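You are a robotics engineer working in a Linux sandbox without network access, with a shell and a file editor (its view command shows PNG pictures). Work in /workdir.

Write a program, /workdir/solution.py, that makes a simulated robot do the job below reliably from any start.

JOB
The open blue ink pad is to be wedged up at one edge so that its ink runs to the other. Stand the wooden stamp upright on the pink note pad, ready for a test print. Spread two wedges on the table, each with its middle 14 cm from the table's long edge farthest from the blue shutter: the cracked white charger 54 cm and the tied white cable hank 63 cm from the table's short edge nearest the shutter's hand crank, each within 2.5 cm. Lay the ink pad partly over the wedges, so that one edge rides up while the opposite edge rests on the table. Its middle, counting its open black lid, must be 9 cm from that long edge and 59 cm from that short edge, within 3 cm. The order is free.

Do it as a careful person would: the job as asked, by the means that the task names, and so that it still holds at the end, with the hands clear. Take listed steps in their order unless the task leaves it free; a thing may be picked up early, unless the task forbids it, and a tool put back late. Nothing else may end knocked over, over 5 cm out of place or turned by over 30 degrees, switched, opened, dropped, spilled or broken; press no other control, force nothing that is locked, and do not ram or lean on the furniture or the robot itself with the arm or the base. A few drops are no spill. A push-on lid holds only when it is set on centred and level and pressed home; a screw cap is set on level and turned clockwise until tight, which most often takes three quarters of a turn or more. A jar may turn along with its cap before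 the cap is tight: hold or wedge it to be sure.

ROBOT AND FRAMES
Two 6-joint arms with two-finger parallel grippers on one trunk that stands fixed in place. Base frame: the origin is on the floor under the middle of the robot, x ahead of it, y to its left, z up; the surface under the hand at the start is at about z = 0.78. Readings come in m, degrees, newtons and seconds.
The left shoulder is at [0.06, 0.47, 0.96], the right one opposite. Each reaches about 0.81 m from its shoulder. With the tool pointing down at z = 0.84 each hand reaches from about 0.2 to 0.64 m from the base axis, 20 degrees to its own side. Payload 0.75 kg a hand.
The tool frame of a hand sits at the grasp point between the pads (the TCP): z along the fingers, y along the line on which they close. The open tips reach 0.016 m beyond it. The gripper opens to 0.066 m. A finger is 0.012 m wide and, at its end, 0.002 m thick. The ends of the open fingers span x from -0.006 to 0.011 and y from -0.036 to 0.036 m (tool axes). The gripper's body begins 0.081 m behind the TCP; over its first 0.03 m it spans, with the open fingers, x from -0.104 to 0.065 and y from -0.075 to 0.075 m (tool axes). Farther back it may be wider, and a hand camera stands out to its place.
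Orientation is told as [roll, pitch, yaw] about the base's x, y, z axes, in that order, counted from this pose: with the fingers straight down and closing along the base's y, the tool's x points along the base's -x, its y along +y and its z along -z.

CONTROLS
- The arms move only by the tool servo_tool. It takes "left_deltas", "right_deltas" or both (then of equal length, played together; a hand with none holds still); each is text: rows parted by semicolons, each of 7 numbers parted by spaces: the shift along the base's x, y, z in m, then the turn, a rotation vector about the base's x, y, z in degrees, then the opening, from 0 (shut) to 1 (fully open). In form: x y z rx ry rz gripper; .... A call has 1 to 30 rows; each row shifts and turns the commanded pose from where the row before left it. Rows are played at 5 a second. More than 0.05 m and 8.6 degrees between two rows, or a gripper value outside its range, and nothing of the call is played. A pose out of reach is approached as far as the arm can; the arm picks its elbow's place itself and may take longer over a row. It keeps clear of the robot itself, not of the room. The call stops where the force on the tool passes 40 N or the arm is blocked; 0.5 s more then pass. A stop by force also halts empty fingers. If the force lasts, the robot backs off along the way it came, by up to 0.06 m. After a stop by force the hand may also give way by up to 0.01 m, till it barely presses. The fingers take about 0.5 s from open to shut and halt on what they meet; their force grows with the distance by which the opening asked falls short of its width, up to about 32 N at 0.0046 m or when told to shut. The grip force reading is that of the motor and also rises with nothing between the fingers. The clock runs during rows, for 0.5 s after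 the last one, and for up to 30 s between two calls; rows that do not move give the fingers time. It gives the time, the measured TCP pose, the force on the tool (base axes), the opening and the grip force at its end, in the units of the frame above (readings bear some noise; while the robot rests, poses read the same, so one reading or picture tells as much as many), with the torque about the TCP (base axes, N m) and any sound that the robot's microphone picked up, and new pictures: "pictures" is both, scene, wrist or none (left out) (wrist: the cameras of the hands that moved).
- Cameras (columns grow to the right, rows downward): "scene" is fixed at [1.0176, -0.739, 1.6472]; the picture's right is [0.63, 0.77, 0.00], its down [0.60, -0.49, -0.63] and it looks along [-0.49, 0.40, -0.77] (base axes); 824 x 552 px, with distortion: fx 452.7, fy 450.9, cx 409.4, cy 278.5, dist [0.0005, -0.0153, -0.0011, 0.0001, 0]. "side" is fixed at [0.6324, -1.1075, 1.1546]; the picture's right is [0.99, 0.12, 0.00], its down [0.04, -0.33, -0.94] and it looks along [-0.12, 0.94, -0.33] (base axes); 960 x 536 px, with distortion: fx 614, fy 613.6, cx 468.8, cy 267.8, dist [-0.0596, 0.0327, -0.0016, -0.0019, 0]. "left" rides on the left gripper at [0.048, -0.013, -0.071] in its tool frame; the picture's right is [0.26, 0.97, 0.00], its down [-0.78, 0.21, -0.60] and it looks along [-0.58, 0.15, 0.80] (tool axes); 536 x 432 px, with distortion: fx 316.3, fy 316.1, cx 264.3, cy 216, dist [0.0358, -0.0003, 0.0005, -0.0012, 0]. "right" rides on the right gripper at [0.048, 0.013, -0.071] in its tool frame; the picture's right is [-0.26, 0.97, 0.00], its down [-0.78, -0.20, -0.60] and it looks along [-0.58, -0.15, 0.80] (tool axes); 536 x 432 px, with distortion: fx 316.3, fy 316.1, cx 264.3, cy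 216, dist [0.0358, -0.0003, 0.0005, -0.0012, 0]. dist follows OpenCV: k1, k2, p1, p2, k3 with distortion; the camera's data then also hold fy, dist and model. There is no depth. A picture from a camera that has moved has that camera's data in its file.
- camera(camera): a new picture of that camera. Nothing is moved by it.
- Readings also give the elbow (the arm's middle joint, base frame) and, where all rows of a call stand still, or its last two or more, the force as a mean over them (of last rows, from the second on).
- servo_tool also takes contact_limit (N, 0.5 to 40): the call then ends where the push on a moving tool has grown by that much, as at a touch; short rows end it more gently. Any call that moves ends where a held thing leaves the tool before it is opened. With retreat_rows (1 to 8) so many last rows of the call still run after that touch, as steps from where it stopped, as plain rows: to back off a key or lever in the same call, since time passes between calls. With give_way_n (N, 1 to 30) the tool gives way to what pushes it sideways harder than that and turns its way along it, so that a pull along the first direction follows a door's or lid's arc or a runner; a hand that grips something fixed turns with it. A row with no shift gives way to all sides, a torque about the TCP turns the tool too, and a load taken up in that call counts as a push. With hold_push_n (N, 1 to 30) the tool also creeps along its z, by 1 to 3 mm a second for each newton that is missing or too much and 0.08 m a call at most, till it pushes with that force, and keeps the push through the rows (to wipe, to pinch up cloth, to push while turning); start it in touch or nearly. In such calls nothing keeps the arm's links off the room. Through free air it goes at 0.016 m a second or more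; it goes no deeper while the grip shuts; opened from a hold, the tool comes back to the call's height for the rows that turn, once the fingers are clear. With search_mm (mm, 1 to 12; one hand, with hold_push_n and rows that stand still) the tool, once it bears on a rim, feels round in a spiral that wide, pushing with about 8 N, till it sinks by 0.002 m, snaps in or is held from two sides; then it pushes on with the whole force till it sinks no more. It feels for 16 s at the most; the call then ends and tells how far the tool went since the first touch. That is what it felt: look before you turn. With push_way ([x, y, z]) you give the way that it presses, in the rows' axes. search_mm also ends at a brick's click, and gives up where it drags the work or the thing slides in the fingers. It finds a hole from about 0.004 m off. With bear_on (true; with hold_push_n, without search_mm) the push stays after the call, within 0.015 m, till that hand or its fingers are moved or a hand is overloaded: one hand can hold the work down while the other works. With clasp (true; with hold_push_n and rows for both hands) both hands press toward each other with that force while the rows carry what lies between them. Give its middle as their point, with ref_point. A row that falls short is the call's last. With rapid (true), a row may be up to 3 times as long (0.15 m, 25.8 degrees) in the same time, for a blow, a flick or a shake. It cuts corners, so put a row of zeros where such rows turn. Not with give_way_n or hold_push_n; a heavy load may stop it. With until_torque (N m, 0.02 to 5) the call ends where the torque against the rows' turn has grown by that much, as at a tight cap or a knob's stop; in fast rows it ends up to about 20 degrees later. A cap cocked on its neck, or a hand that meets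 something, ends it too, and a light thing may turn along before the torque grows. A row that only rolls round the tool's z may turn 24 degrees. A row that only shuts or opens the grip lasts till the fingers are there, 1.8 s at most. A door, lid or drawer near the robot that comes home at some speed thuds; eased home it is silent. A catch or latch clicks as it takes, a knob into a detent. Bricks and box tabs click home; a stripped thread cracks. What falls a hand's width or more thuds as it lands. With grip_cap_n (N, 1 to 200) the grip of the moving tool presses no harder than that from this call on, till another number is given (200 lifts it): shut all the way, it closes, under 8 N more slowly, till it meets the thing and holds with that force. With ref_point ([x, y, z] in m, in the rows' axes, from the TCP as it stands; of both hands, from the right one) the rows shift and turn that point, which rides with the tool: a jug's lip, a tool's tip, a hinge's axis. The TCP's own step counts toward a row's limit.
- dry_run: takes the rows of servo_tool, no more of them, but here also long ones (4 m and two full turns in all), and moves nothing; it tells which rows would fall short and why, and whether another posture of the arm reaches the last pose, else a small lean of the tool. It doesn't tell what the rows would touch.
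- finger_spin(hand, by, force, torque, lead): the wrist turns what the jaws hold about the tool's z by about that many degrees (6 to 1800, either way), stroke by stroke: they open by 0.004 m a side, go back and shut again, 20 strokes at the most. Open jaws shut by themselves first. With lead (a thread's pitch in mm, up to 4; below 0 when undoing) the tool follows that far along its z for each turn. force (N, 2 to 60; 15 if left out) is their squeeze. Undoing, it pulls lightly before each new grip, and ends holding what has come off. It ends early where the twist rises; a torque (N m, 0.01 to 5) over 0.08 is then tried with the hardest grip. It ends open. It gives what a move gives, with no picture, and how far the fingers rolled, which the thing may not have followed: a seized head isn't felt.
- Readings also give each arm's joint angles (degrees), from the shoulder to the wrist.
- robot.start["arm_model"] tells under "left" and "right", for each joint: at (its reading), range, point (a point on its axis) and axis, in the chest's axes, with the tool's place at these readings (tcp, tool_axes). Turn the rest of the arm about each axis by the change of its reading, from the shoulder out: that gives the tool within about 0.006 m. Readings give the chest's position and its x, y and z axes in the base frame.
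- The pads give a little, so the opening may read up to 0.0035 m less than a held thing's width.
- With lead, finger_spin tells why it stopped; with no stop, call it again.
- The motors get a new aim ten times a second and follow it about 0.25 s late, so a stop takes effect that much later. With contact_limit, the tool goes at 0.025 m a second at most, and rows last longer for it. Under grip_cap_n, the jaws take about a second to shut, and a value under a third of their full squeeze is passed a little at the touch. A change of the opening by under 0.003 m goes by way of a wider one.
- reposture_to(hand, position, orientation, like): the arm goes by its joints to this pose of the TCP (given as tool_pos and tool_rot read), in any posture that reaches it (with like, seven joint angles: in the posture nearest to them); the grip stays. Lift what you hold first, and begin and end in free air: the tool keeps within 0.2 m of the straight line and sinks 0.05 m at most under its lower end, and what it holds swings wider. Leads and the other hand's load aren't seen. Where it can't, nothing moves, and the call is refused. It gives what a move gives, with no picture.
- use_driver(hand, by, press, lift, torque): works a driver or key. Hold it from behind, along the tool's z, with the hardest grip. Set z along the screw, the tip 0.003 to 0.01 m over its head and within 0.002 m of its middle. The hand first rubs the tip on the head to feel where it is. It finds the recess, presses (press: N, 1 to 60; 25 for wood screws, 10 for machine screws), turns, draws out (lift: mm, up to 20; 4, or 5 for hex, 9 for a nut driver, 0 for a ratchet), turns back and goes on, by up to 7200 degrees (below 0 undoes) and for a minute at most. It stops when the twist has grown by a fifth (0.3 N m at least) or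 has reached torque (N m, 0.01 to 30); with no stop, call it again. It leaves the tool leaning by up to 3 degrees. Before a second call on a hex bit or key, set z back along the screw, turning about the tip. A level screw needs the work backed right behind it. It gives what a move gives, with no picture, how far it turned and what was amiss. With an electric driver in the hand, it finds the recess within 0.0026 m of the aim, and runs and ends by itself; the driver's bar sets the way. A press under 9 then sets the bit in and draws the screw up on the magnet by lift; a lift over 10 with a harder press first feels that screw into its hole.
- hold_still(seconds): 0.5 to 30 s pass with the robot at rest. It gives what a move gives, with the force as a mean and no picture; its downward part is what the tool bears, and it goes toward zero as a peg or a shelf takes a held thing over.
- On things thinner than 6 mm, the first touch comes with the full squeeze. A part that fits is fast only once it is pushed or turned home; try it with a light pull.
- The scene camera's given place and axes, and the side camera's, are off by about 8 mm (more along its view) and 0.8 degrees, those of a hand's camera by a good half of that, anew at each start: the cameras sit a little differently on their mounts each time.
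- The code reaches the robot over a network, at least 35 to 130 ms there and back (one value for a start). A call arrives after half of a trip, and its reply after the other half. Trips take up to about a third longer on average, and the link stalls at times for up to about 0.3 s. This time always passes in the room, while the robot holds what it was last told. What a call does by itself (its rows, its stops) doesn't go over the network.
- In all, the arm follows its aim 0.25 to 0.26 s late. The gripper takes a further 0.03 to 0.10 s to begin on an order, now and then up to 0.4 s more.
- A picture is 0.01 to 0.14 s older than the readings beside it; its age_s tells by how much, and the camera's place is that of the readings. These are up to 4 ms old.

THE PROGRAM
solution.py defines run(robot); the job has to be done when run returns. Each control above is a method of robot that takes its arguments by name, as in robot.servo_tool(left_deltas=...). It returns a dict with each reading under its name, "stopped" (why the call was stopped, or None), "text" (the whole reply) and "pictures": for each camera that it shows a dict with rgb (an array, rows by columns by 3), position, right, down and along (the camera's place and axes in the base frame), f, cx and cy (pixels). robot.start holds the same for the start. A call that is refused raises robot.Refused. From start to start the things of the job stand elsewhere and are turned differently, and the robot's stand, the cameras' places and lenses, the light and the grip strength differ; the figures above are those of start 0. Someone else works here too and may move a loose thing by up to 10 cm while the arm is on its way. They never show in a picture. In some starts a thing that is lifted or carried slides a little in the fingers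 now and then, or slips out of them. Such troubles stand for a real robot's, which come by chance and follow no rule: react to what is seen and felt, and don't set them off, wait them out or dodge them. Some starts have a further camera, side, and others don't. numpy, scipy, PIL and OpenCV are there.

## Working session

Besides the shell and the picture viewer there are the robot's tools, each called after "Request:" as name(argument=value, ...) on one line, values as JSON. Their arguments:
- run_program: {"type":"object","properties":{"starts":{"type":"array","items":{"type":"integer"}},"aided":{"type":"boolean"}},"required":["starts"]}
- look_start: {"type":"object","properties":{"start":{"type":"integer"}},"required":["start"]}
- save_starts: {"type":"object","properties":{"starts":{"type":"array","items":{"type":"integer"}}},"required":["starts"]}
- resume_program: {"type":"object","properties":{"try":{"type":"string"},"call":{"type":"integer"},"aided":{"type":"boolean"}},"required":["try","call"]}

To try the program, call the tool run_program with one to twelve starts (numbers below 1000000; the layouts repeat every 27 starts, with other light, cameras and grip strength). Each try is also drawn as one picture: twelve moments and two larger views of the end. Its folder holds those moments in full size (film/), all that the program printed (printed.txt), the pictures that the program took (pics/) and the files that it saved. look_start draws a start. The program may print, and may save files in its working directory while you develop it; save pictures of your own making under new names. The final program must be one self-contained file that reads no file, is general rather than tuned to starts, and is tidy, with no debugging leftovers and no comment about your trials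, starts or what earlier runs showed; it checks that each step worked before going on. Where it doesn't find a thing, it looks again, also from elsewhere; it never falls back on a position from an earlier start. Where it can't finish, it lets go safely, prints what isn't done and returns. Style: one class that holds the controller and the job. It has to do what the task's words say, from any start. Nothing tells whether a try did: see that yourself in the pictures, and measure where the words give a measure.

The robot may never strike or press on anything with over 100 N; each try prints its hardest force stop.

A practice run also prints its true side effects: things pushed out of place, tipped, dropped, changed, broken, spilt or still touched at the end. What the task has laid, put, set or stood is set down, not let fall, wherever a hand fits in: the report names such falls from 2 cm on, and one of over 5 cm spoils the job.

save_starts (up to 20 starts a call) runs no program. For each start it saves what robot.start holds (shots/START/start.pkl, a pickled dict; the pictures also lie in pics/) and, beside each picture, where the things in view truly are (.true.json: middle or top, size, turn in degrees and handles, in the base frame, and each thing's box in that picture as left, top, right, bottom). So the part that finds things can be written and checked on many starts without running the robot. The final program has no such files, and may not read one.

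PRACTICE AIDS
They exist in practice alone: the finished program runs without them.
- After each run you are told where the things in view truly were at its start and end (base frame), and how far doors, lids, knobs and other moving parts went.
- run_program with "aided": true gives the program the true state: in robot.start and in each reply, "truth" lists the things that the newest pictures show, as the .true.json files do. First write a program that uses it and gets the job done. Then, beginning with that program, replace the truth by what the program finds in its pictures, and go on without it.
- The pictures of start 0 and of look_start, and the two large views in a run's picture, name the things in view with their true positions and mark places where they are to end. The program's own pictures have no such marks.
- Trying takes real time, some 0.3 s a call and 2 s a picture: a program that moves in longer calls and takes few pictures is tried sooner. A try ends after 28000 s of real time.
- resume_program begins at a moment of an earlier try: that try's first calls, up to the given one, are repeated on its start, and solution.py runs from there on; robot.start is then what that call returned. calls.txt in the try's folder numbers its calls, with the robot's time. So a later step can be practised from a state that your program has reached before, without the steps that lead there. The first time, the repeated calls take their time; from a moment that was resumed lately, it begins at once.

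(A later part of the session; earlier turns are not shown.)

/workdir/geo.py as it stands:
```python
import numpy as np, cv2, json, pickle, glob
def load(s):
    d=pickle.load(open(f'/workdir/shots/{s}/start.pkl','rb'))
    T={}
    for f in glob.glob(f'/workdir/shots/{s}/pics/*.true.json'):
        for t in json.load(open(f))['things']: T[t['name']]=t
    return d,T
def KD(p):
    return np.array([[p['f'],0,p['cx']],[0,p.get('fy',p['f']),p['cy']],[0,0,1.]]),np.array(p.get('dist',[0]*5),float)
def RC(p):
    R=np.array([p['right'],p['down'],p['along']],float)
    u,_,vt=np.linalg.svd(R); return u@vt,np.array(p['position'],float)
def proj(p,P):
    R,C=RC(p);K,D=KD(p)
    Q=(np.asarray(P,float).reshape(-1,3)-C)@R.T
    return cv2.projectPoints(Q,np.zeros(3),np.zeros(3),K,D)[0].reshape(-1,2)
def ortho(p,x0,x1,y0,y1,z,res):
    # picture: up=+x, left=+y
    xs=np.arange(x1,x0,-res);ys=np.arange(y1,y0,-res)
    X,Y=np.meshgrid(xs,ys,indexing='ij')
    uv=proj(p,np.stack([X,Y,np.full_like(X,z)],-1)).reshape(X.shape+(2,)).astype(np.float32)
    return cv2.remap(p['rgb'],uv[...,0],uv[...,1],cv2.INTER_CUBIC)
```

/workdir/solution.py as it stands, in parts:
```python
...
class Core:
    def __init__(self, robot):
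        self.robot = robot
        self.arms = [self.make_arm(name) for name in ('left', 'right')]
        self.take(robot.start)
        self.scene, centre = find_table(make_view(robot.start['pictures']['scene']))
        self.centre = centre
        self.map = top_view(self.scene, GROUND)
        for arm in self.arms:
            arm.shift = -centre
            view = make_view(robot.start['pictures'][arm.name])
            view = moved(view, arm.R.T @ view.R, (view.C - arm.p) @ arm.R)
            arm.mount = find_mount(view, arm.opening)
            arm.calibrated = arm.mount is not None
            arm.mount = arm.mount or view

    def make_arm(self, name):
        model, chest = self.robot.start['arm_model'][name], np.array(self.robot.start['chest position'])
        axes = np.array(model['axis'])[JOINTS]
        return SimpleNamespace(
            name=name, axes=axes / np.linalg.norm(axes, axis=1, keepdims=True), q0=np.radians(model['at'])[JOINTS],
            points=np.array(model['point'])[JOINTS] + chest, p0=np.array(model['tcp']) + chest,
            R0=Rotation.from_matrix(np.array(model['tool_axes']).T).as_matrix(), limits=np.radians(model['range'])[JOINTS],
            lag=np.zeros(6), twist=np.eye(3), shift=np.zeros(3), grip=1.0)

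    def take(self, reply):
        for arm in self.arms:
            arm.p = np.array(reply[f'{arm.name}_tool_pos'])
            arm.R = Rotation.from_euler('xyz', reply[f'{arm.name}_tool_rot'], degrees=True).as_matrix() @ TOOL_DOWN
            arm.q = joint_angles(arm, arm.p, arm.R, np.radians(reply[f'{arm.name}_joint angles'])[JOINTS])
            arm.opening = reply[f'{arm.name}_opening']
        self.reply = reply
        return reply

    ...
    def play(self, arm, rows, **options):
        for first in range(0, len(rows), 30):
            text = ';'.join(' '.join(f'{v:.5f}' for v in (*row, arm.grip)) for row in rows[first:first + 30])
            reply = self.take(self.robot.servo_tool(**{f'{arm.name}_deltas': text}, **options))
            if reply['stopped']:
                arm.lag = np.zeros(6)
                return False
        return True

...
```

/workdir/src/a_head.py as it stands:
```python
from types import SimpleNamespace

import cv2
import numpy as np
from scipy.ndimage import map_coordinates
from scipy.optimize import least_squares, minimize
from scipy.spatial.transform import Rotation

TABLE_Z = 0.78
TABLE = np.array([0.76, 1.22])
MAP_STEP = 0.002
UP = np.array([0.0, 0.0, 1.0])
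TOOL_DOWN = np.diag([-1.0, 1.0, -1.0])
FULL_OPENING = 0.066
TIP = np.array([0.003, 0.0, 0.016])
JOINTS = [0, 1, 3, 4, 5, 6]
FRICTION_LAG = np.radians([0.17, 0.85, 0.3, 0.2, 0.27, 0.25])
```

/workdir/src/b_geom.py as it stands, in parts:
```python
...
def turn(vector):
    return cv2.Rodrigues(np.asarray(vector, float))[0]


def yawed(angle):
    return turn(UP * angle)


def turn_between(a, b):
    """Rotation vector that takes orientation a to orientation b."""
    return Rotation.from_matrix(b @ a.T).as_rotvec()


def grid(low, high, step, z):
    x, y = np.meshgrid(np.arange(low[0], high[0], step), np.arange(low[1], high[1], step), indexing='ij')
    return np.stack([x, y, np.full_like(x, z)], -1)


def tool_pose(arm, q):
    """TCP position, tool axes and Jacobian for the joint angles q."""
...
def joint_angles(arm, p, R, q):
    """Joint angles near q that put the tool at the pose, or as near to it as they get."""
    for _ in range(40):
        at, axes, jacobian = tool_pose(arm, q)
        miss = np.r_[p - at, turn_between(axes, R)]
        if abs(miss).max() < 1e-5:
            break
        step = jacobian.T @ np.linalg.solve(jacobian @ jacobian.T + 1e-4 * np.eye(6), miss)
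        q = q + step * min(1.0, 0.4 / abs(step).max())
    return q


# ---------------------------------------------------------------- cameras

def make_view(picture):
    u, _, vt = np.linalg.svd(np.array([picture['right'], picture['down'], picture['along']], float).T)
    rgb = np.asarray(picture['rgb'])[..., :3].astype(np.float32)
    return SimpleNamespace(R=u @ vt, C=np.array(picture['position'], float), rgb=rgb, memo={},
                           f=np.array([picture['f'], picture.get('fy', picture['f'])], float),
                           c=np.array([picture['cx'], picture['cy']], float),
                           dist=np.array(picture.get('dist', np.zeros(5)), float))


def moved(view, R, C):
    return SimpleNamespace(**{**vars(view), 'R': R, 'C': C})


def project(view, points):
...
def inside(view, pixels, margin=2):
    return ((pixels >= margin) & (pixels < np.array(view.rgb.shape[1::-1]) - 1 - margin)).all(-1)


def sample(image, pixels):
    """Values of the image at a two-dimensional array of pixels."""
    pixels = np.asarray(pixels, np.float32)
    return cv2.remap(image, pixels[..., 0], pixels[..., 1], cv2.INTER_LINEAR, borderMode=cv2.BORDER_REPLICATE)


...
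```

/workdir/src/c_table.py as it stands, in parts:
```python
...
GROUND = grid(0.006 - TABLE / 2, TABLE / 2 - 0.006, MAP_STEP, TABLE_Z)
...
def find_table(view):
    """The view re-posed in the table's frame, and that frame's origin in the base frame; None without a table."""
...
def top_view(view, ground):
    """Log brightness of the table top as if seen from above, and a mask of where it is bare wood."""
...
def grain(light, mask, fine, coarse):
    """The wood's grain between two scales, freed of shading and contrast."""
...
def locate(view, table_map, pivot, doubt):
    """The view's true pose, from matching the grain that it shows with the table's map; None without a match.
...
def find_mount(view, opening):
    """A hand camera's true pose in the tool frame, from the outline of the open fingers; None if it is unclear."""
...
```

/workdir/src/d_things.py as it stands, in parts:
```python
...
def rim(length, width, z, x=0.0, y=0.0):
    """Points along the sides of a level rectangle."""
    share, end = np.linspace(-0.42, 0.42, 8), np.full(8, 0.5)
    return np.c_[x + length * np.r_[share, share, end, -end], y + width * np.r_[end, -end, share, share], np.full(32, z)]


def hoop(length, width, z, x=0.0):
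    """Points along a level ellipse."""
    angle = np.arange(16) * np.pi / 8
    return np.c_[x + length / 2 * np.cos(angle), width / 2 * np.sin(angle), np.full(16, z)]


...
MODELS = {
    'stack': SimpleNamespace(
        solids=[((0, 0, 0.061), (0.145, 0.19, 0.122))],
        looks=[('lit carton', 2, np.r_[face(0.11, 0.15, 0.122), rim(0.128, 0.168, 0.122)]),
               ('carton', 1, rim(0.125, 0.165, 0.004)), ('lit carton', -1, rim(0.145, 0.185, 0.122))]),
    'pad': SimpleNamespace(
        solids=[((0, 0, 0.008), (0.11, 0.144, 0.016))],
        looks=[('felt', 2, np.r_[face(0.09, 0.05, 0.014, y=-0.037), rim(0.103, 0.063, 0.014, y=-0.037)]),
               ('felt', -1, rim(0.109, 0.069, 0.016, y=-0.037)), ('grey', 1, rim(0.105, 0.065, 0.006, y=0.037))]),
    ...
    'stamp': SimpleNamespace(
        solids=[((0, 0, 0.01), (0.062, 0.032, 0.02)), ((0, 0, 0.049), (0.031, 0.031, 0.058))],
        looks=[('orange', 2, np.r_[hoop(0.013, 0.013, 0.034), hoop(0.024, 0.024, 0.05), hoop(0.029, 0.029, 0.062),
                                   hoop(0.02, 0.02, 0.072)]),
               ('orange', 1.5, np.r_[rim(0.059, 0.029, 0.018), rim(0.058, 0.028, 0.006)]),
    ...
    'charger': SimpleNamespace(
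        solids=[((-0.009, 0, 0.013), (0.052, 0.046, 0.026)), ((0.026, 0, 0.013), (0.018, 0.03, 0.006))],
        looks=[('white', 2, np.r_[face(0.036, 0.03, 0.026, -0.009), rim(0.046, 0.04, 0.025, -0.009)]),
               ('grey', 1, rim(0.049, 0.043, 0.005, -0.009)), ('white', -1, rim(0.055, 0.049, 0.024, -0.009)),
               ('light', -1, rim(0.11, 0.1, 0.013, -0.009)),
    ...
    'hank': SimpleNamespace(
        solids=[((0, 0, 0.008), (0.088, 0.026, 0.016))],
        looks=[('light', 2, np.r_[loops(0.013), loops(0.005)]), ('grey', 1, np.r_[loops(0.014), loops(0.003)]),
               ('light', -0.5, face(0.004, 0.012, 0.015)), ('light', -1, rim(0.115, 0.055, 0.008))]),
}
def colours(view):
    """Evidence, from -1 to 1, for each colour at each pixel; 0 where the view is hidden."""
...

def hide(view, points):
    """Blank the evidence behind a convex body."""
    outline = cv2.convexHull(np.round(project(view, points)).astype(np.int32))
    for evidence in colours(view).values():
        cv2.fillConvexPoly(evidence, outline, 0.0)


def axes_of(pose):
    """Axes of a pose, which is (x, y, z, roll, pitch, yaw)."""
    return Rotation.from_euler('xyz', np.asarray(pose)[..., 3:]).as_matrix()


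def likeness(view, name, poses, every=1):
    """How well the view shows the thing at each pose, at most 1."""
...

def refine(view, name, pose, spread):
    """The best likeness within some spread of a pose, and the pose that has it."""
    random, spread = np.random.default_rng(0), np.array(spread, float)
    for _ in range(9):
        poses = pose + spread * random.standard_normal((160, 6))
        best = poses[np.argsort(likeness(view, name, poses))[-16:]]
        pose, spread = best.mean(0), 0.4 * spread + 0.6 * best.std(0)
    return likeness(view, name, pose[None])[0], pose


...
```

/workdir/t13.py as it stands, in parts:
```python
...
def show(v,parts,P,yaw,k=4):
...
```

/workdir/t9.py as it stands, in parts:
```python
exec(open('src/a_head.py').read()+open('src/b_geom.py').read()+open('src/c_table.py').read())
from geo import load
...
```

```bash
cd /workdir && python3 - <<'EOF'
s=open('src/a_head.py').read()
s+="""REACH = 0.597
HAND_LENGTH = 0.2
BOX_HEIGHT = 0.061
PAD_TILT = np.radians(17.5)

# Where the middles belong, in the table's frame: its origin is under the table's middle, its axes are the base's.
CORNER = TABLE / 2 * (-1, 1)
TARGETS = {'charger': CORNER + (0.14, -0.54), 'hank': CORNER + (0.14, -0.63), 'pad': CORNER + (0.09, -0.59)}
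"""
open('src/a_head.py','w').write(s)
s=open('src/b_geom.py').read()
s=s.replace("""        q = q + step * min(1.0, 0.4 / abs(step).max())
    return q
""","""        q = q + step * min(1.0, 0.4 / abs(step).max())
        q[2] = max(q[2], 0.4)
    return q


def error_kernel(arm, postures, others):
    \"\"\"Covariance between the errors of the read tool pose in two lists of postures.\"\"\"
    def causes(q):
        _, R, jacobian = tool_pose(arm, q)
        return np.c_[jacobian * (0.01, 0.01, 0.01, 0.03, 0.03, 0.03), 0.012 * np.eye(6, 3),
                     np.kron(np.diag([0.008, 0.03]), R)]

    shared = np.concatenate([causes(q) for q in postures]) @ np.concatenate([causes(q) for q in others]).T
    apart = (np.array(postures)[:, None] - np.array(others)) / (0.6, 0.6, 0.8, 1.0, 1.0, 1.5)
    return shared + np.kron(np.exp(-0.5 * (apart ** 2).sum(2)), np.diag(np.repeat([0.002, 0.008], 3) ** 2))
""")
open('src/b_geom.py','w').write(s)
s=open('src/d_things.py').read()
a=s.index("def hide(view"); b=s.index("def axes_of")
s=s[:a]+'''def blanked(view, bodies):
    """A copy of the view with no evidence where these convex bodies lie."""
    shown = np.ones(view.rgb.shape[:2], np.float32)
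    for points in bodies:
        points = points[(points - view.C) @ view.R[:, 2] > 0.015]
        if len(points) > 2:
            cv2.fillConvexPoly(shown, cv2.convexHull(np.round(project(view, points)).astype(np.int32)), 0.0)
    evidence = {name: image * shown for name, image in colours(view).items()}
    return SimpleNamespace(**{**vars(view), 'memo': {**view.memo, 'colours': evidence}})


'''+s[b:]
a=s.index("def refine(")
s=s[:a]+'''def refine(view, name, pose, spread, rounds=9):
    """The best likeness within some spread of a pose, and the pose that has it."""
    random, scatter = np.random.default_rng(0), np.diag(np.square(spread))
    for _ in range(rounds):
        poses = random.multivariate_normal(pose, scatter, 160)
        best = poses[np.argsort(likeness(view, name, poses))[-20:]]
        pose, scatter = best.mean(0), 0.3 * scatter + 0.7 * np.cov(best.T)
    return likeness(view, name, pose[None])[0], pose


def search(view, name, low, high, rest):
    """The best likeness of a thing between two corners, and the pose that has it; rest is (z, roll, pitch)."""
    colour, _, points = MODELS[name].looks[0]
    places, middle = grid(low, high, 0.007, rest[0]), axes_of([0, 0, *rest, 0]) @ points.mean(0)
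    pixels = project(view, places + middle[2] * UP)
    nearby = sample(cv2.dilate(colours(view)[colour], np.ones((7, 7))), pixels)
    places = places[(nearby > 0.3) & inside(view, pixels)]
    places = places[::len(places) // 1300 + 1]
    poses = np.concatenate([np.c_[places - yawed(yaw) @ (middle * (1, 1, 0)), np.tile((*rest[1:], yaw), (len(places), 1))]
                            for yaw in np.radians(np.arange(0, 360, 15))])
    if len(poses):
        poses = poses[np.argsort(-likeness(view, name, poses, every=3))]
    results = []
    while len(poses) and len(results) < 6:
        results.append(refine(view, name, poses[0], (0.004, 0.004, 0, 0, 0, 0.12)))
        apart = poses - poses[0]
        poses = poses[(np.linalg.norm(apart[:, :2], axis=1) > 0.03) | (np.cos(apart[:, 5]) < 0.75)]
    results = [(fit, pose) for fit, pose in results if (abs(pose[:2]) < TABLE / 2 - 0.02).all()]
    return max(results, key=lambda result: result[0], default=(-1.0, None))


# ---------------------------------------------------------------- room for the hand

def block(middle, size, step=0.025):
    """Points that fill a box."""
    ticks = [m + s * np.linspace(-0.5, 0.5, int(s / step) + 2) for m, s in zip(middle, size)]
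    return np.stack(np.meshgrid(*ticks), -1).reshape(-1, 3)


def bodies(name, pose):
    return [block(*solid) @ axes_of(pose).T + pose[:3] for solid in MODELS[name].solids]


def solids(name, pose):
    return [(pose[:3] + axes_of(pose) @ middle, axes_of(pose), np.array(size) / 2) for middle, size in MODELS[name].solids]


def fingers(opening):
    """Points of each finger in the tool frame."""
    points = np.array([(x, opening / 2 + y, 0.016 - 0.066 * s) for s in np.linspace(0, 1, 8)
                       for x in np.linspace(-0.003 - 0.024 * s, 0.009 + 0.02 * s, 3) for y in (0, 0.002 + 0.028 * s)])
    return [points, points * (1, -1, 1)]


PALM = np.concatenate([block((0, 0, -0.08), (0.06, 0.15, 0.04)), block((0.054, 0, -0.08), (0.03, 0.05, 0.026)),
                       block((-0.078, 0, -0.118), (0.056, 0.048, 0.044)), block((0, 0, -0.17), (0.07, 0.07, 0.13), 0.035)])


def gap(points, obstacles):
    """Distance from the points to the nearest of the boxes."""
    return min((np.linalg.norm((abs((points - middle) @ axes) - half).clip(0), axis=1).min()
                for middle, axes, half in obstacles), default=1.0)


def hand_gap(p, R, opening, obstacles):
    """Room around a hand; its fingertips may come down to the table."""
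    palm = PALM @ R.T + p
    return min(gap(np.r_[np.concatenate(fingers(opening)) @ R.T + p, palm], obstacles), palm[:, 2].min() - TABLE_Z - 0.005)
'''
s=s.replace("""    'pad': SimpleNamespace(
        solids=[((0, 0, 0.008), (0.11, 0.144, 0.016))],
""","""    'box': SimpleNamespace(solids=[((0, 0, BOX_HEIGHT / 2), (0.085, 0.135, BOX_HEIGHT))]),
    'pad': SimpleNamespace(
        solids=[((0, 0, 0.008), (0.11, 0.144, 0.016))], grip=(0, -0.002, 0.014), width=0.002, opening=0.02,
""")
s=s.replace("""(0.031, 0.031, 0.058))],
""","""(0.031, 0.031, 0.058))],
        grip=(0, 0, 0.062), width=0.031, opening=0.06,
""")
s=s.replace("""(0.018, 0.03, 0.006))],
""","""(0.018, 0.03, 0.006))],
        grip=(-0.009, 0, 0.013), width=0.046, opening=0.066, crest=rim(0.052, 0.046, 0.026, -0.009),
""")
s=s.replace("""(0.088, 0.026, 0.016))],
""","""(0.088, 0.026, 0.016))],
        grip=(0, 0, 0.008), width=0.02, opening=0.05, crest=hoop(0.086, 0.024, 0.015),
""")
open('src/d_things.py','w').write(s)
EOF
cat > src/e_job.py <<'EOF'


# ---------------------------------------------------------------- the controller and the job

class InkPadJob:
    """Spreads the wedges, stands the stamp on the notes and lays the ink pad over the wedges.

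    Poses are true poses in the table's frame. The hands find theirs from the table's grain.
    """

    def __init__(self, robot):
        self.robot = robot
        self.centre = np.zeros(3)
        self.scene = self.map = None
        self.poses = {}
        self.arms = [self.make_arm(name) for name in ('left', 'right')]
        self.read(robot.start)

    # ------------------------------------------------------------ arms

    def make_arm(self, name):
        model, chest = self.robot.start['arm_model'][name], np.array(self.robot.start['chest position'])
        axes = np.array(model['axis'])[JOINTS]
        return SimpleNamespace(
            name=name, axes=axes / np.linalg.norm(axes, axis=1, keepdims=True), q0=np.radians(model['at'])[JOINTS],
            points=np.array(model['point'])[JOINTS] + chest, limits=np.radians(model['range'])[JOINTS],
            p0=np.array(model['tcp']) + chest, R0=Rotation.from_matrix(np.array(model['tool_axes']).T).as_matrix(),
            lag=np.zeros(6), order=FULL_OPENING, mount=None, postures=[], errors=[], weights=None, load=None)

    def read(self, reply):
        for arm in self.arms:
            arm.p = np.array(reply[f'{arm.name}_tool_pos'])
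            arm.R = Rotation.from_euler('xyz', reply[f'{arm.name}_tool_rot'], degrees=True).as_matrix() @ TOOL_DOWN
            arm.q = joint_angles(arm, arm.p, arm.R, np.radians(reply[f'{arm.name}_joint angles'])[JOINTS])
            arm.opening = reply[f'{arm.name}_opening']

    def error(self, arm, q):
        """The shift and the turn that take the read tool pose to the true one."""
        error = error_kernel(arm, [q], arm.postures) @ arm.weights if arm.postures else np.zeros(6)
        return error[:3] - self.centre, turn(error[3:])

    def learn_error(self, arm, p, R):
        arm.postures.append(arm.q)
        arm.errors.append(np.r_[p + self.centre - arm.p, turn_between(arm.R, R)])
        noise = np.diag(np.tile(np.repeat([0.001, 0.004], 3), len(arm.errors)) ** 2)
        arm.weights = np.linalg.solve(error_kernel(arm, arm.postures, arm.postures) + noise, np.concatenate(arm.errors))

    def hand(self, arm, q=None):
        """The true pose of the hand, now or in a posture."""
        p, R = (arm.p, arm.R) if q is None else tool_pose(arm, q)[:2]
        shift, twist = self.error(arm, arm.q if q is None else q)
        return p + shift, twist @ R

    def posture(self, arm, p, R):
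        """Joint angles for a true pose; one that is too far away is drawn toward the shoulder."""
        wrist = p + self.centre - HAND_LENGTH * R[:, 2] - arm.points[1]
        heading = -np.arctan2(wrist[1], wrist[0])
        q = np.array([heading, 0.3, 1.4, 0.0, 1.2, heading + np.arctan2(-R[0, 1], R[1, 1])])
        for _ in range(2):
            shift, twist = self.error(arm, q)
            at, axes = p - shift, twist.T @ R
            wrist = at - HAND_LENGTH * axes[:, 2] - arm.points[1]
            excess = max(0.0, 1 - np.sqrt(REACH ** 2 - wrist[2] ** 2) / np.linalg.norm(wrist[:2]))
            q = joint_angles(arm, at - excess * wrist * (1, 1, 0), axes, q)
        return (q + np.pi) % (2 * np.pi) - np.pi

    def play(self, arm, rows, **options):
        for first in range(0, len(rows), 30):
            text = ';'.join(' '.join(f'{value:.5f}' for value in (*row, arm.order / FULL_OPENING))
                            for row in rows[first:first + 30])
            reply = self.robot.servo_tool(**{f'{arm.name}_deltas': text}, **options)
            self.read(reply)
            if reply['stopped']:
                arm.lag = np.zeros(6)
                raise RuntimeError(f'the {arm.name} arm stopped: {reply["stopped"]}')
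        return reply

    def move(self, arm, *poses, step=0.025):
        """Go through the poses in straight lines, with each joint led by as much as its friction holds it back."""
        q, aim, rows = arm.q, tool_pose(arm, arm.q + arm.lag), []
        for pose in poses:
            q_from, q_to = q, self.posture(arm, *pose)
            p_from, p_to = tool_pose(arm, q_from)[0], tool_pose(arm, q_to)[0]
            count = int(max(np.linalg.norm(p_to - p_from), 0.22 * abs(q_to - q_from).max()) / step) + 1
            for share in np.arange(1, count + 1) / count:
                between = q_from + share * (q_to - q_from)
                ahead = joint_angles(arm, p_from + share * (p_to - p_from), tool_pose(arm, between)[1], between)
                arm.lag = np.clip(arm.lag + 15 * (ahead - q), -FRICTION_LAG, FRICTION_LAG)
                q, before, aim = ahead, aim, tool_pose(arm, ahead + arm.lag)
                row = np.r_[aim[0] - before[0], np.degrees(turn_between(before[1], aim[1]))]
                parts = int(max(np.linalg.norm(row[:3]) / 0.045, np.linalg.norm(row[3:]) / 8)) + 1
                rows += [row / parts] * parts
        self.play(arm, rows + [np.zeros(6)])

    def settle(self, arm, p, R):
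        """Correct what is left of a move's error, in free air."""
        for _ in range(2):
            at, axes = self.hand(arm)
            if np.linalg.norm((at - p) * (1, 1, 0.5)) > 0.002 or np.linalg.norm(turn_between(axes, R)) > 0.02:
                self.move(arm, (p, R))

    def grip(self, arm, opening):
        if opening != arm.order:
            arm.order = opening
            self.play(arm, [np.zeros(6)] * 3)

    def obstacles(self, *ignored):
        stand = np.array([-TABLE[0] / 2 - 0.22, 0, TABLE_Z]), np.eye(3), np.array([0.2, 1.0, 0.07])
        return [stand] + [solid for name, pose in self.poses.items() if name not in (*ignored, 'sheet')
                          for solid in solids(name, pose)]

    def route_gap(self, arm, postures, obstacles):
        """The least room around the hand and its load on the way through the postures."""
        least = 1.0
        for q_from, q_to in zip(postures, postures[1:]):
            p_from, p_to = self.hand(arm, q_from)[0], self.hand(arm, q_to)[0]
            twist = self.error(arm, (q_from + q_to) / 2)[1]
            count = int(max(np.linalg.norm(p_to - p_from), 0.1 * abs(q_to - q_from).max()) / 0.015) + 2
            for share in np.linspace(0, 1, count):
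                p, R = p_from + share * (p_to - p_from), twist @ tool_pose(arm, q_from + share * (q_to - q_from))[1]
                least = min(least, hand_gap(p, R, max(arm.order, arm.opening), obstacles))
                if arm.load:
                    points = arm.load.points @ R.T + p
                    least = min(least, gap(points, obstacles), points[:, 2].min() - TABLE_Z)
        return least

    def route(self, arm, p, R):
        """Waypoints of the lowest clear way from the hand's pose to another."""
        at, axes = self.hand(arm)
        obstacles = self.obstacles(arm.load.name) if arm.load else self.obstacles()
        margin = 0.012 if arm.load else 0.02
        aside = np.cross(UP, p - at) / (np.linalg.norm((p - at)[:2]) + 0.02)
        options = []
        for rise in (0.0, 0.008, 0.016, 0.028, 0.045, 0.07, 0.1, 0.14):
            a, b = (np.r_[end[:2], max(at[2], p[2]) + rise] for end in (at, p))
            q_a, q_b = self.posture(arm, a, axes), self.posture(arm, b, R)
            for detour in (0.0, 0.05, -0.05, 0.1, -0.1) if arm.load else (0.0,):
                via = [((a + b) / 2 + detour * aside, self.hand(arm, (q_a + q_b) / 2)[1])] if detour else []
                room = self.route_gap(arm, [q_a, *(self.posture(arm, *pose) for pose in via), q_b], obstacles)
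                options.append((room, [(a, axes), *via, (b, R), (p, R)]))
                if room >= margin:
                    return options[-1][1]
        return max(options, key=lambda option: option[0])[1]

    def travel(self, arm, p, R):
        self.move(arm, *self.route(arm, p, R))

    def park(self, arm):
        p = arm.points[1] * (1, 0.7, 1) + (0.17, 0, 0.06) - self.centre
        if np.linalg.norm(self.hand(arm)[0] - p) > 0.03:
            self.travel(arm, p, yawed(np.arctan2(-0.3 * arm.points[1][1], 0.3)) @ TOOL_DOWN)
        self.grip(arm, FULL_OPENING)

    # ------------------------------------------------------------ seeing

    def scene_view(self):
        view = make_view(self.robot.camera(camera='scene')['pictures']['scene'])
        return moved(view, self.scene.R, self.scene.C) if self.scene else view

    def map_table(self):
        for _ in range(4):
            found = find_table(self.scene_view())
            if found:
                self.scene, self.centre = found
                self.map = top_view(self.scene, GROUND)
                return
        raise RuntimeError('the table was not found')

    def hand_view(self, arm, measure=True):
        """A picture from the hand, at its true pose and with the fingers blanked."""
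        view = make_view(self.play(arm, [np.zeros(6)], pictures='wrist')['pictures'][arm.name])
        mount = moved(view, arm.R.T @ view.R, (view.C - arm.p) @ arm.R)
        if not arm.mount and arm.order == FULL_OPENING:
            arm.mount = find_mount(mount, arm.opening)
            if arm.mount:
                arm.postures, arm.errors = [], []
        mount = arm.mount or mount
        p, R = self.hand(arm)
        view = moved(view, R @ mount.R, p + R @ mount.C)
        found = measure and locate(view, self.map, p, (0.02, 0.006) if arm.postures else (0.05, 0.012))
        if found:
            R = found.R @ mount.R.T
            self.learn_error(arm, found.C - R @ mount.C, R)
            p, R = self.hand(arm)
            view = moved(view, R @ mount.R, p + R @ mount.C)
        return blanked(view, [points @ R.T + p for points in fingers(arm.opening)])

    def view_from_above(self, arm, place):
        """Go where the hand's camera has a good view of the place, and take it."""
        for other in self.arms:
            if other is not arm:
                self.park(other)
        away = place[:2] + self.centre[:2] - arm.points[1][:2]
        axes = yawed(np.arctan2(away[1], away[0]))
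        self.grip(arm, FULL_OPENING)
        for back, height in ((0.045, 0.135), (0.07, 0.17), (0.02, 0.2)):
            known = len(arm.postures)
            self.travel(arm, np.r_[place[:2], place[2] + height] - back * axes[:, 0], axes @ TOOL_DOWN)
            view = self.hand_view(arm)
            if arm.mount and len(arm.postures) != known:
                break
        return view

    def rests(self, name):
        """The ways in which a thing may rest, as (z, roll, pitch)."""
        if name == 'pad':
            return [(TABLE_Z + BOX_HEIGHT, 0, 0), (TABLE_Z, 0, 0), (TABLE_Z + 0.055 * np.sin(PAD_TILT), 0, -PAD_TILT)]
        if name == 'stamp':
            return [(TABLE_Z, 0, 0), (TABLE_Z + 0.016, np.pi / 2, 0)]
        return [(TABLE_Z, 0, 0)]

    def on_notes(self, pose, within=0.038):
        notes = self.poses.get('notes')
        return notes is not None and abs((pose[:3] - notes[:3]) @ axes_of(notes))[:2].max() < within

    def spot(self, view, name, hiders, near=None, rests=None):
        """The likeness and the pose of a thing in a view, sought near a pose or all over the table."""
        view = blanked(view, [body for other in hiders if other in self.poses and other not in (name, 'notes')
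                              and (name, other) != ('pad', 'box') for body in bodies(other, self.poses[other])])
        low, high = (-TABLE / 2, TABLE / 2) if near is None else (near[:2] - 0.14, near[:2] + 0.14)
        results = [search(view, name, low, high, rest) for rest in rests or self.rests(name)]
        fit, pose = max(results, key=lambda result: result[0])
        if fit > 0 and name == 'pad' and near is not None:
            fit, pose = refine(view, name, pose, (0.004, 0.004, 0.008, 0.05, 0.08, 0.03), rounds=22)
        if fit > 0 and name == 'stamp' and pose[3] < 0.5 and self.on_notes(pose):
            fit, pose = refine(view, name, pose + (0, 0, 0.01, 0, 0, 0), (0.006, 0.006, 0, 0, 0, 0.1))
        return fit, pose

    def inspect(self, view, name):
        """Update a thing's pose from a hand's view; tells whether it was there."""
        fit, pose = self.spot(view, name, self.poses, near=self.poses[name])
        if fit > 0.4:
            self.poses[name] = pose
            if name == 'pad' and pose[2] > TABLE_Z + 0.75 * BOX_HEIGHT:
                self.poses['box'] = np.r_[pose[:2], TABLE_Z, 0, 0, pose[5]]
        return fit > 0.4

    def survey(self):
        """Bring all poses up to date: with the scene camera, and with the hands' for what it doesn't show."""
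        for arm in self.arms:
            self.park(arm)
        view, hiders, missing = self.scene_view(), ['box'], []
        for name in ('stack', 'pad', 'sheet', 'notes', 'stamp', 'charger', 'hank'):
            known = self.poses.get(name)
            if known is None or name not in ('stack', 'sheet'):
                rests = None
                if name == 'pad':
                    rests = self.rests(name)[:1] if known is None else [known[2:5]]
                fit, pose = self.spot(view, name, hiders, rests=rests)
                if fit > 0.4 and (known is None or self.shift(name, known, pose) > 0.012):
                    self.poses[name] = pose
                    if name == 'pad' and 'box' not in self.poses:
                        self.poses['box'] = np.r_[pose[:2], TABLE_Z, 0, 0, pose[5]]
                elif fit <= 0.4 and name not in ('stack', 'sheet'):
                    missing.append(name)
            hiders.append(name)
        for name in missing:
            self.seek(name)

    def shift(self, name, a, b):
        """How far the place where a thing is gripped lies apart in two of its poses."""
        point = getattr(MODELS[name], 'grip', (0, 0, 0))
        return np.linalg.norm(a[:3] + axes_of(a) @ point - b[:3] - axes_of(b) @ point)

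    def nearest_arm(self, place):
        return min(self.arms, key=lambda arm: np.linalg.norm(place[:2] + self.centre[:2] - arm.points[1][:2]))

    def seek(self, name):
        """Look for a thing with the hands' cameras: where it was, and then all over the near side of the table."""
        if name in self.poses:
            pose = self.poses[name]
            if self.inspect(self.view_from_above(self.nearest_arm(pose), pose), name):
                return
            del self.poses[name]
        for y, x in ((y, x) for y in (-0.4, -0.2, 0.0, 0.2, 0.4) for x in (-0.28, -0.1)):
            place = np.array([x, y, TABLE_Z + 0.1])
            fit, pose = self.spot(self.view_from_above(self.nearest_arm(place), place), name, self.poses)
            if fit > 0.5:
                self.poses[name] = pose
                return

    # ------------------------------------------------------------ where things belong

    def crest(self, name, pose):
        """The x and the height of the edge on which a wedge bears the pad."""
        points = MODELS[name].crest @ axes_of(pose).T
        return pose[0] + points[:, 0].min(), points[0, 2]

    def is_done(self, name):
        pose = self.poses.get(name)
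        if pose is None:
            return False
        if name == 'stamp':
            return pose[3] < 0.5 and self.on_notes(pose, within=0.014)
        middle = pose[:3] + axes_of(pose) @ (0, 0, 0.008)
        placed = np.linalg.norm(middle[:2] - TARGETS[name]) < (0.024 if name == 'pad' else 0.019)
        if name == 'pad':
            lowest = bodies(name, pose)[0][:, 2].min()
            return placed and 0.17 < np.arccos(axes_of(pose)[2, 2]) < 0.45 and lowest < TABLE_Z + 0.007
        return placed and (self.is_done('pad') or self.crest(name, pose)[0] < TARGETS['pad'][0] + 0.045)

    def goals(self, name):
        """Poses that finish a thing, each with a cost."""
        foot = TARGETS['pad'][0] - 0.047
        if name == 'stamp':
            notes = self.poses['notes']
            return [(0.3 * np.sin(2 * angle) ** 2, notes + (0, 0, 0.01, 0, 0, angle)) for angle in np.arange(16) * np.pi / 8]
        if name == 'pad':
            crests = [self.crest(wedge, self.poses[wedge]) for wedge in ('charger', 'hank')]
            (x_high, high), (x_low, low) = crests
            foot = np.clip(x_low - low * (x_high - x_low) / (high - low), foot - 0.012, foot + 0.006)
            tilt = max(np.arctan2(height, x - foot) for x, height in crests)
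            middle = foot + 0.055 * np.cos(tilt), TARGETS['pad'][1], TABLE_Z + 0.055 * np.sin(tilt)
            return [(0.0, np.r_[middle, 0, -tilt, 0]), (1.0, np.r_[middle, 0, tilt, np.pi])]
        other, slope, goals = 'hank' if name == 'charger' else 'charger', np.tan(PAD_TILT), []
        if self.is_done(other):
            x, height = self.crest(other, self.poses[other])
            slope = height / (x - foot)
        for square in np.arange(0, 2 * np.pi, np.pi / 2 if name == 'charger' else np.pi):
            for skew in (0.0, 0.2, -0.2, 0.4, -0.4):
                pose = np.r_[TARGETS[name], TABLE_Z, 0, 0, square + skew]
                x, height = self.crest(name, pose)
                wanted = foot + height / slope - x
                pose[0] += np.clip(wanted, -0.011, 0.011)
                goals.append((4 * skew ** 2 + (wanted / 0.025) ** 2, pose))
        return goals

    def rest_stops(self, name):
        """Poses in which a thing can wait where both hands reach it."""
        zone = [(np.r_[TARGETS['pad'] + (0.02, 0), TABLE_Z], np.eye(3), np.array([0.1, 0.1, 0.1]))]
        stops = []
        for place in grid((-0.31, -0.35), (-0.08, 0.4), 0.05, TABLE_Z).reshape(-1, 3):
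            far = [np.linalg.norm(place[:2] + self.centre[:2] - arm.points[1][:2]) for arm in self.arms]
            for yaw in (0.0,) if name == 'pad' else np.arange(8) * np.pi / 4:
                pose = np.r_[place, 0, 0, yaw]
                points = np.concatenate(bodies(name, pose))
                if np.linalg.norm(place[:2] - self.poses[name][:2]) > 0.04 and gap(points, self.obstacles(name)) > 0.025:
                    if name in ('charger', 'hank') or gap(points, zone) > 0:
                        stops.append((10 * (np.linalg.norm(place[:2] - TARGETS['pad']) if name == 'pad' else max(far)), pose))
        return sorted(stops, key=lambda stop: stop[0])[:80]

    # ------------------------------------------------------------ planning a grasp

    def grasps(self, name):
        """Poses of the hand around a thing, each with a cost."""
        model, pose = MODELS[name], self.poses[name]
        axes = axes_of(pose)
        point = pose[:3] + axes @ model.grip
        if name == 'pad':
            return [(0.0, point - R @ TIP, R) for R in (axes @ TOOL_DOWN, axes @ yawed(np.pi) @ TOOL_DOWN)]
        headings, rolls = np.array([0, np.pi]), (0, 0.13, -0.13, 0.26, -0.26)
        if name == 'stamp':
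            headings, rolls = np.arange(12) * np.pi / 6 if pose[3] < 0.5 else headings + np.pi / 2, (0,)
        tips, grasps = np.concatenate(fingers(model.opening)) - TIP, []
        for heading in pose[5] + headings:
            for pitch in np.linspace(-0.8, 0.8, 15):
                for roll in rolls:
                    R = yawed(heading) @ turn((roll, 0, 0)) @ turn((0, pitch, 0)) @ TOOL_DOWN
                    depth = min(0.022, (point[2] + (tips @ R[2]).min() - TABLE_Z - 0.003) / -R[2, 2])
                    if depth > 0:
                        grasps.append(((pitch / 0.8) ** 2 + (roll / 0.26) ** 2, point + depth * R[:, 2] - R @ TIP, R))
        return grasps

    def stretch_cost(self, arm, p, R):
        shift, twist = self.error(arm, arm.postures[-1] if arm.postures else arm.q)
        stretch = np.linalg.norm(p - shift - HAND_LENGTH * R[..., 2] @ twist - arm.points[1], axis=-1)
        return np.where(stretch < REACH, 0.8 * ((stretch - 0.56).clip(0) / 0.035) ** 2, np.inf)

    def pose_cost(self, arm, name, p, R, obstacles):
        """The cost of a hand's pose for its lack of room and for its posture."""
        room = min(hand_gap(p - back * R[:, 2], R, MODELS[name].opening, obstacles) for back in (0, 0.025, 0.05))
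        if room < 0.004:
            return np.inf
        q = self.posture(arm, p, R)
        at, axes = self.hand(arm, q)
        if np.linalg.norm(at - p) > 0.003 or np.linalg.norm(turn_between(axes, R)) > 0.02 or q[4] < 0.15 \
                or (q < arm.limits[:, 0] + 0.12).any() or (q > arm.limits[:, 1] - 0.12).any():
            return np.inf
        return (max(0, 0.02 - room) / 0.014) ** 2 + 0.5 * (q[5] / np.pi) ** 2 + 0.2 * q[3] ** 2 + 4 * max(0, 0.5 - q[4]) ** 2

    def plan(self, name, goals, arms):
        """The cheapest way to take a thing to one of the goals, or None."""
        start, obstacles = self.poses[name], self.obstacles(name)
        beside = self.obstacles(name, *{'pad': ('charger', 'hank'), 'stamp': ('notes',)}.get(name, ()))
        goals = [(cost, goal) for cost, goal in goals if gap(np.concatenate(bodies(name, goal)), beside) > 0.005]
        if not goals:
            return None
        costs, places, turns = map(np.array, zip(*self.grasps(name)))
        changes = np.array([axes_of(goal) @ axes_of(start).T for _, goal in goals])
        ends = (places - start[:3]) @ changes.transpose(0, 2, 1) + np.array([goal[None, :3] for _, goal in goals])
        end_turns = changes[:, None] @ turns
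        lean = 0.0 if name == 'pad' else 0.5 * (np.arccos(-end_turns[..., 2, 2].clip(-1, 1)) / 0.8) ** 2
        best = None
        for arm in arms:
            totals = costs + self.stretch_cost(arm, places, turns) + self.stretch_cost(arm, ends, end_turns) + lean
            totals += np.array([[cost] for cost, _ in goals])
            picks, tried = {}, 0
            for i, j in zip(*np.unravel_index(np.argsort(totals, axis=None), totals.shape)):
                if totals[i, j] >= (best.cost if best else np.inf) or tried > 200:
                    break
                if j not in picks:
                    picks[j] = self.pose_cost(arm, name, places[j], turns[j], obstacles)
                cost = totals[i, j] + picks[j]
                if cost < (best.cost if best else np.inf):
                    cost, tried = cost + self.pose_cost(arm, name, ends[i, j], end_turns[i, j], obstacles), tried + 1
                if cost < (best.cost if best else np.inf):
                    best = SimpleNamespace(cost=cost, name=name, arm=arm, pick=(places[j], turns[j]), goal=goals[i][1])
        return best

    # ------------------------------------------------------------ moving a thing

    def transfer(self, plan, goals):
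        """Look at the goal and at the thing, take the thing there and look at the result."""
        arm, name = plan.arm, plan.name
        view = self.view_from_above(arm, plan.goal)
        for support in {'stamp': ('notes',), 'pad': ('charger', 'hank')}.get(name, ()):
            if np.linalg.norm(self.poses[support][:2] - plan.goal[:2]) < 0.1:
                self.inspect(view, support)
        if not self.inspect(self.view_from_above(arm, self.poses[name] + 0.03 * (name == 'stamp') * np.eye(6)[2]), name):
            raise RuntimeError(f'the {name} is not where it was')
        plan = self.plan(name, goals(name), [arm])
        if not plan:
            raise RuntimeError(f'the {arm.name} hand cannot move the {name} from where it is')
        self.pick(arm, name, *plan.pick)
        self.put(arm, name, plan.goal)
        self.inspect(self.view_from_above(arm, plan.goal + 0.03 * (name == 'stamp') * np.eye(6)[2]), name)

    def pick(self, arm, name, p, R):
        model, planned = MODELS[name], self.poses[name]
        point = planned[:3] + axes_of(planned) @ model.grip
        self.travel(arm, p - 0.065 * R[:, 2] + 0.015 * R[:, 0], R)
        if not self.inspect(self.hand_view(arm), name) or self.shift(name, planned, self.poses[name]) > 0.015:
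            raise RuntimeError(f'the {name} has moved')
        pose = self.poses[name]
        p = p + pose[:3] + axes_of(pose) @ model.grip - point
        if name != 'stamp':
            R = yawed((pose[5] - planned[5] + np.pi / 2) % np.pi - np.pi / 2) @ R
            if abs(np.sin(pose[5] - planned[5])) > 0.25:
                raise RuntimeError(f'the {name} has turned')
        self.grip(arm, model.opening)
        near = p - (0.015 if name == 'pad' else 0.035) * R[:, 2]
        self.move(arm, (near, R), step=0.012)
        self.settle(arm, near, R)
        self.move(arm, (p + 0.004 * (name == 'pad') * R[:, 2], R), step=0.005)
        self.grip(arm, 0.0)
        p, R = self.hand(arm)
        if not 0.4 * model.width < arm.opening < model.width + 0.008:
            raise RuntimeError(f'the fingers missed the {name}')
        origin = pose[:3] + R[:, 1] * (R[:, 1] @ (p - pose[:3] - axes_of(pose) @ model.grip)) * (1, 1, 0)
        points = np.concatenate(bodies(name, np.r_[origin, pose[3:]]))
        arm.load = SimpleNamespace(name=name, points=(points - p) @ R, p=(origin - p) @ R, R=R.T @ axes_of(pose))
        self.move(arm, (p + 0.018 * UP, R), step=0.006)
        self.check_hold(arm)

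    def check_hold(self, arm):
        if arm.opening < 0.4 * MODELS[arm.load.name].width:
            raise RuntimeError(f'the {arm.load.name} has left the fingers')

    def holding(self, arm, pose, lift=0.0):
        """The hand's pose when its load is at a pose."""
        R = axes_of(pose) @ arm.load.R.T
        return pose[:3] + lift * UP - R @ arm.load.p, R

    def put(self, arm, name, goal):
        self.travel(arm, *self.holding(arm, goal * (1, 1, 1, 0, 0, 1), 0.035 if name == 'pad' else 0.018))
        self.check_hold(arm)
        self.move(arm, self.holding(arm, goal, 0.012), step=0.008)
        self.settle(arm, *self.holding(arm, goal, 0.012))
        self.move(arm, self.holding(arm, goal, -0.003), step=0.004)
        self.poses[name] = goal.copy()
        self.let_go(arm, 0.012 if name == 'pad' else MODELS[name].opening)

    def let_go(self, arm, opening):
        arm.load = None
        self.grip(arm, opening)
        p, R = self.hand(arm)
        self.move(arm, (p - 0.05 * R[:, 2], R), step=0.01)

    def recover(self):
        """After a mishap: set down what is still held, and get the fingers clear."""
        for arm in self.arms:
            p, R = self.hand(arm)
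            if arm.load and arm.opening > 0.4 * MODELS[arm.load.name].width:
                points = arm.load.points @ R.T + p
                obstacles, drop = self.obstacles(arm.load.name), 0.0
                while gap(points - drop * UP, obstacles) > 0.001 and points[:, 2].min() - drop > TABLE_Z:
                    drop += 0.001
                self.move(arm, (p - drop * UP, R), step=0.005)
            if arm.order < FULL_OPENING or p[2] < TABLE_Z + 0.1:
                self.let_go(arm, min(FULL_OPENING, arm.opening + 0.015))

    # ------------------------------------------------------------ the job

    def undone(self):
        return [name for name in ('charger', 'hank', 'stamp', 'pad') if not self.is_done(name)]

    def step(self):
        """Move one thing on: to its goal or, where none can go there, to a rest stop. Tells whether one could move."""
        undone = self.undone()
        wedged = 'charger' not in undone and 'hank' not in undone
        ready = [name for name in undone if name in self.poses and (wedged or name != 'pad')
                 and (name != 'stamp' or 'notes' in self.poses)]
        plans = [plan for plan in (self.plan(name, self.goals(name), self.arms) for name in ready) if plan]
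        plans = [plan for plan in plans if plan.name != 'pad'] or plans
        if plans:
            self.transfer(next((plan for plan in plans if plan.cost < 3.5), plans[0]), self.goals)
            return True
        in_the_way = ['pad'] if 'pad' in self.poses and not wedged \
            and np.linalg.norm(self.poses['pad'][:2] - TARGETS['pad']) < 0.12 else []
        for name in in_the_way + ready:
            plan = self.plan(name, self.rest_stops(name), self.arms)
            if plan:
                self.transfer(plan, self.rest_stops)
                return True
        return False

    def run(self):
        for _ in range(16):
            try:
                self.recover()
                if not self.scene:
                    for arm in self.arms:
                        self.park(arm)
                    self.map_table()
                self.survey()
                if not self.undone() or not self.step():
                    break
            except (RuntimeError, self.robot.Refused) as mishap:
                print(f'Looking again, because {mishap}.')
        else:
            self.recover()
        for arm in self.arms:
            self.park(arm)
        print(f'Not done: {", ".join(self.undone())}.' if self.undone() else 'The job is done.')


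def run(robot):
    InkPadJob(robot).run()
EOF
cat > build.sh <<'EOF'
#!/bin/bash
cd /workdir
cat src/a_head.py src/b_geom.py src/c_table.py src/d_things.py src/e_job.py > solution.py
cp solution.py sol.py
[ -n "$1" ] && cat "$@" >> solution.py
python3 -m py_compile solution.py
EOF
chmod +x build.sh; ./build.sh
cat > t17.py <<'EOF'
import numpy as np, pickle, time, sys
import sol as S
from geo import load
class Rb: pass
NAMES={'pad':('ink pad',0),'notes':('sticky notes',0),'stamp':('rubber stamp',0),'charger':('cracked wall charger',-90),'hank':('tied cable hank',90)}
def setup(s):
    d,T=load(s); r=Rb(); r.start=d
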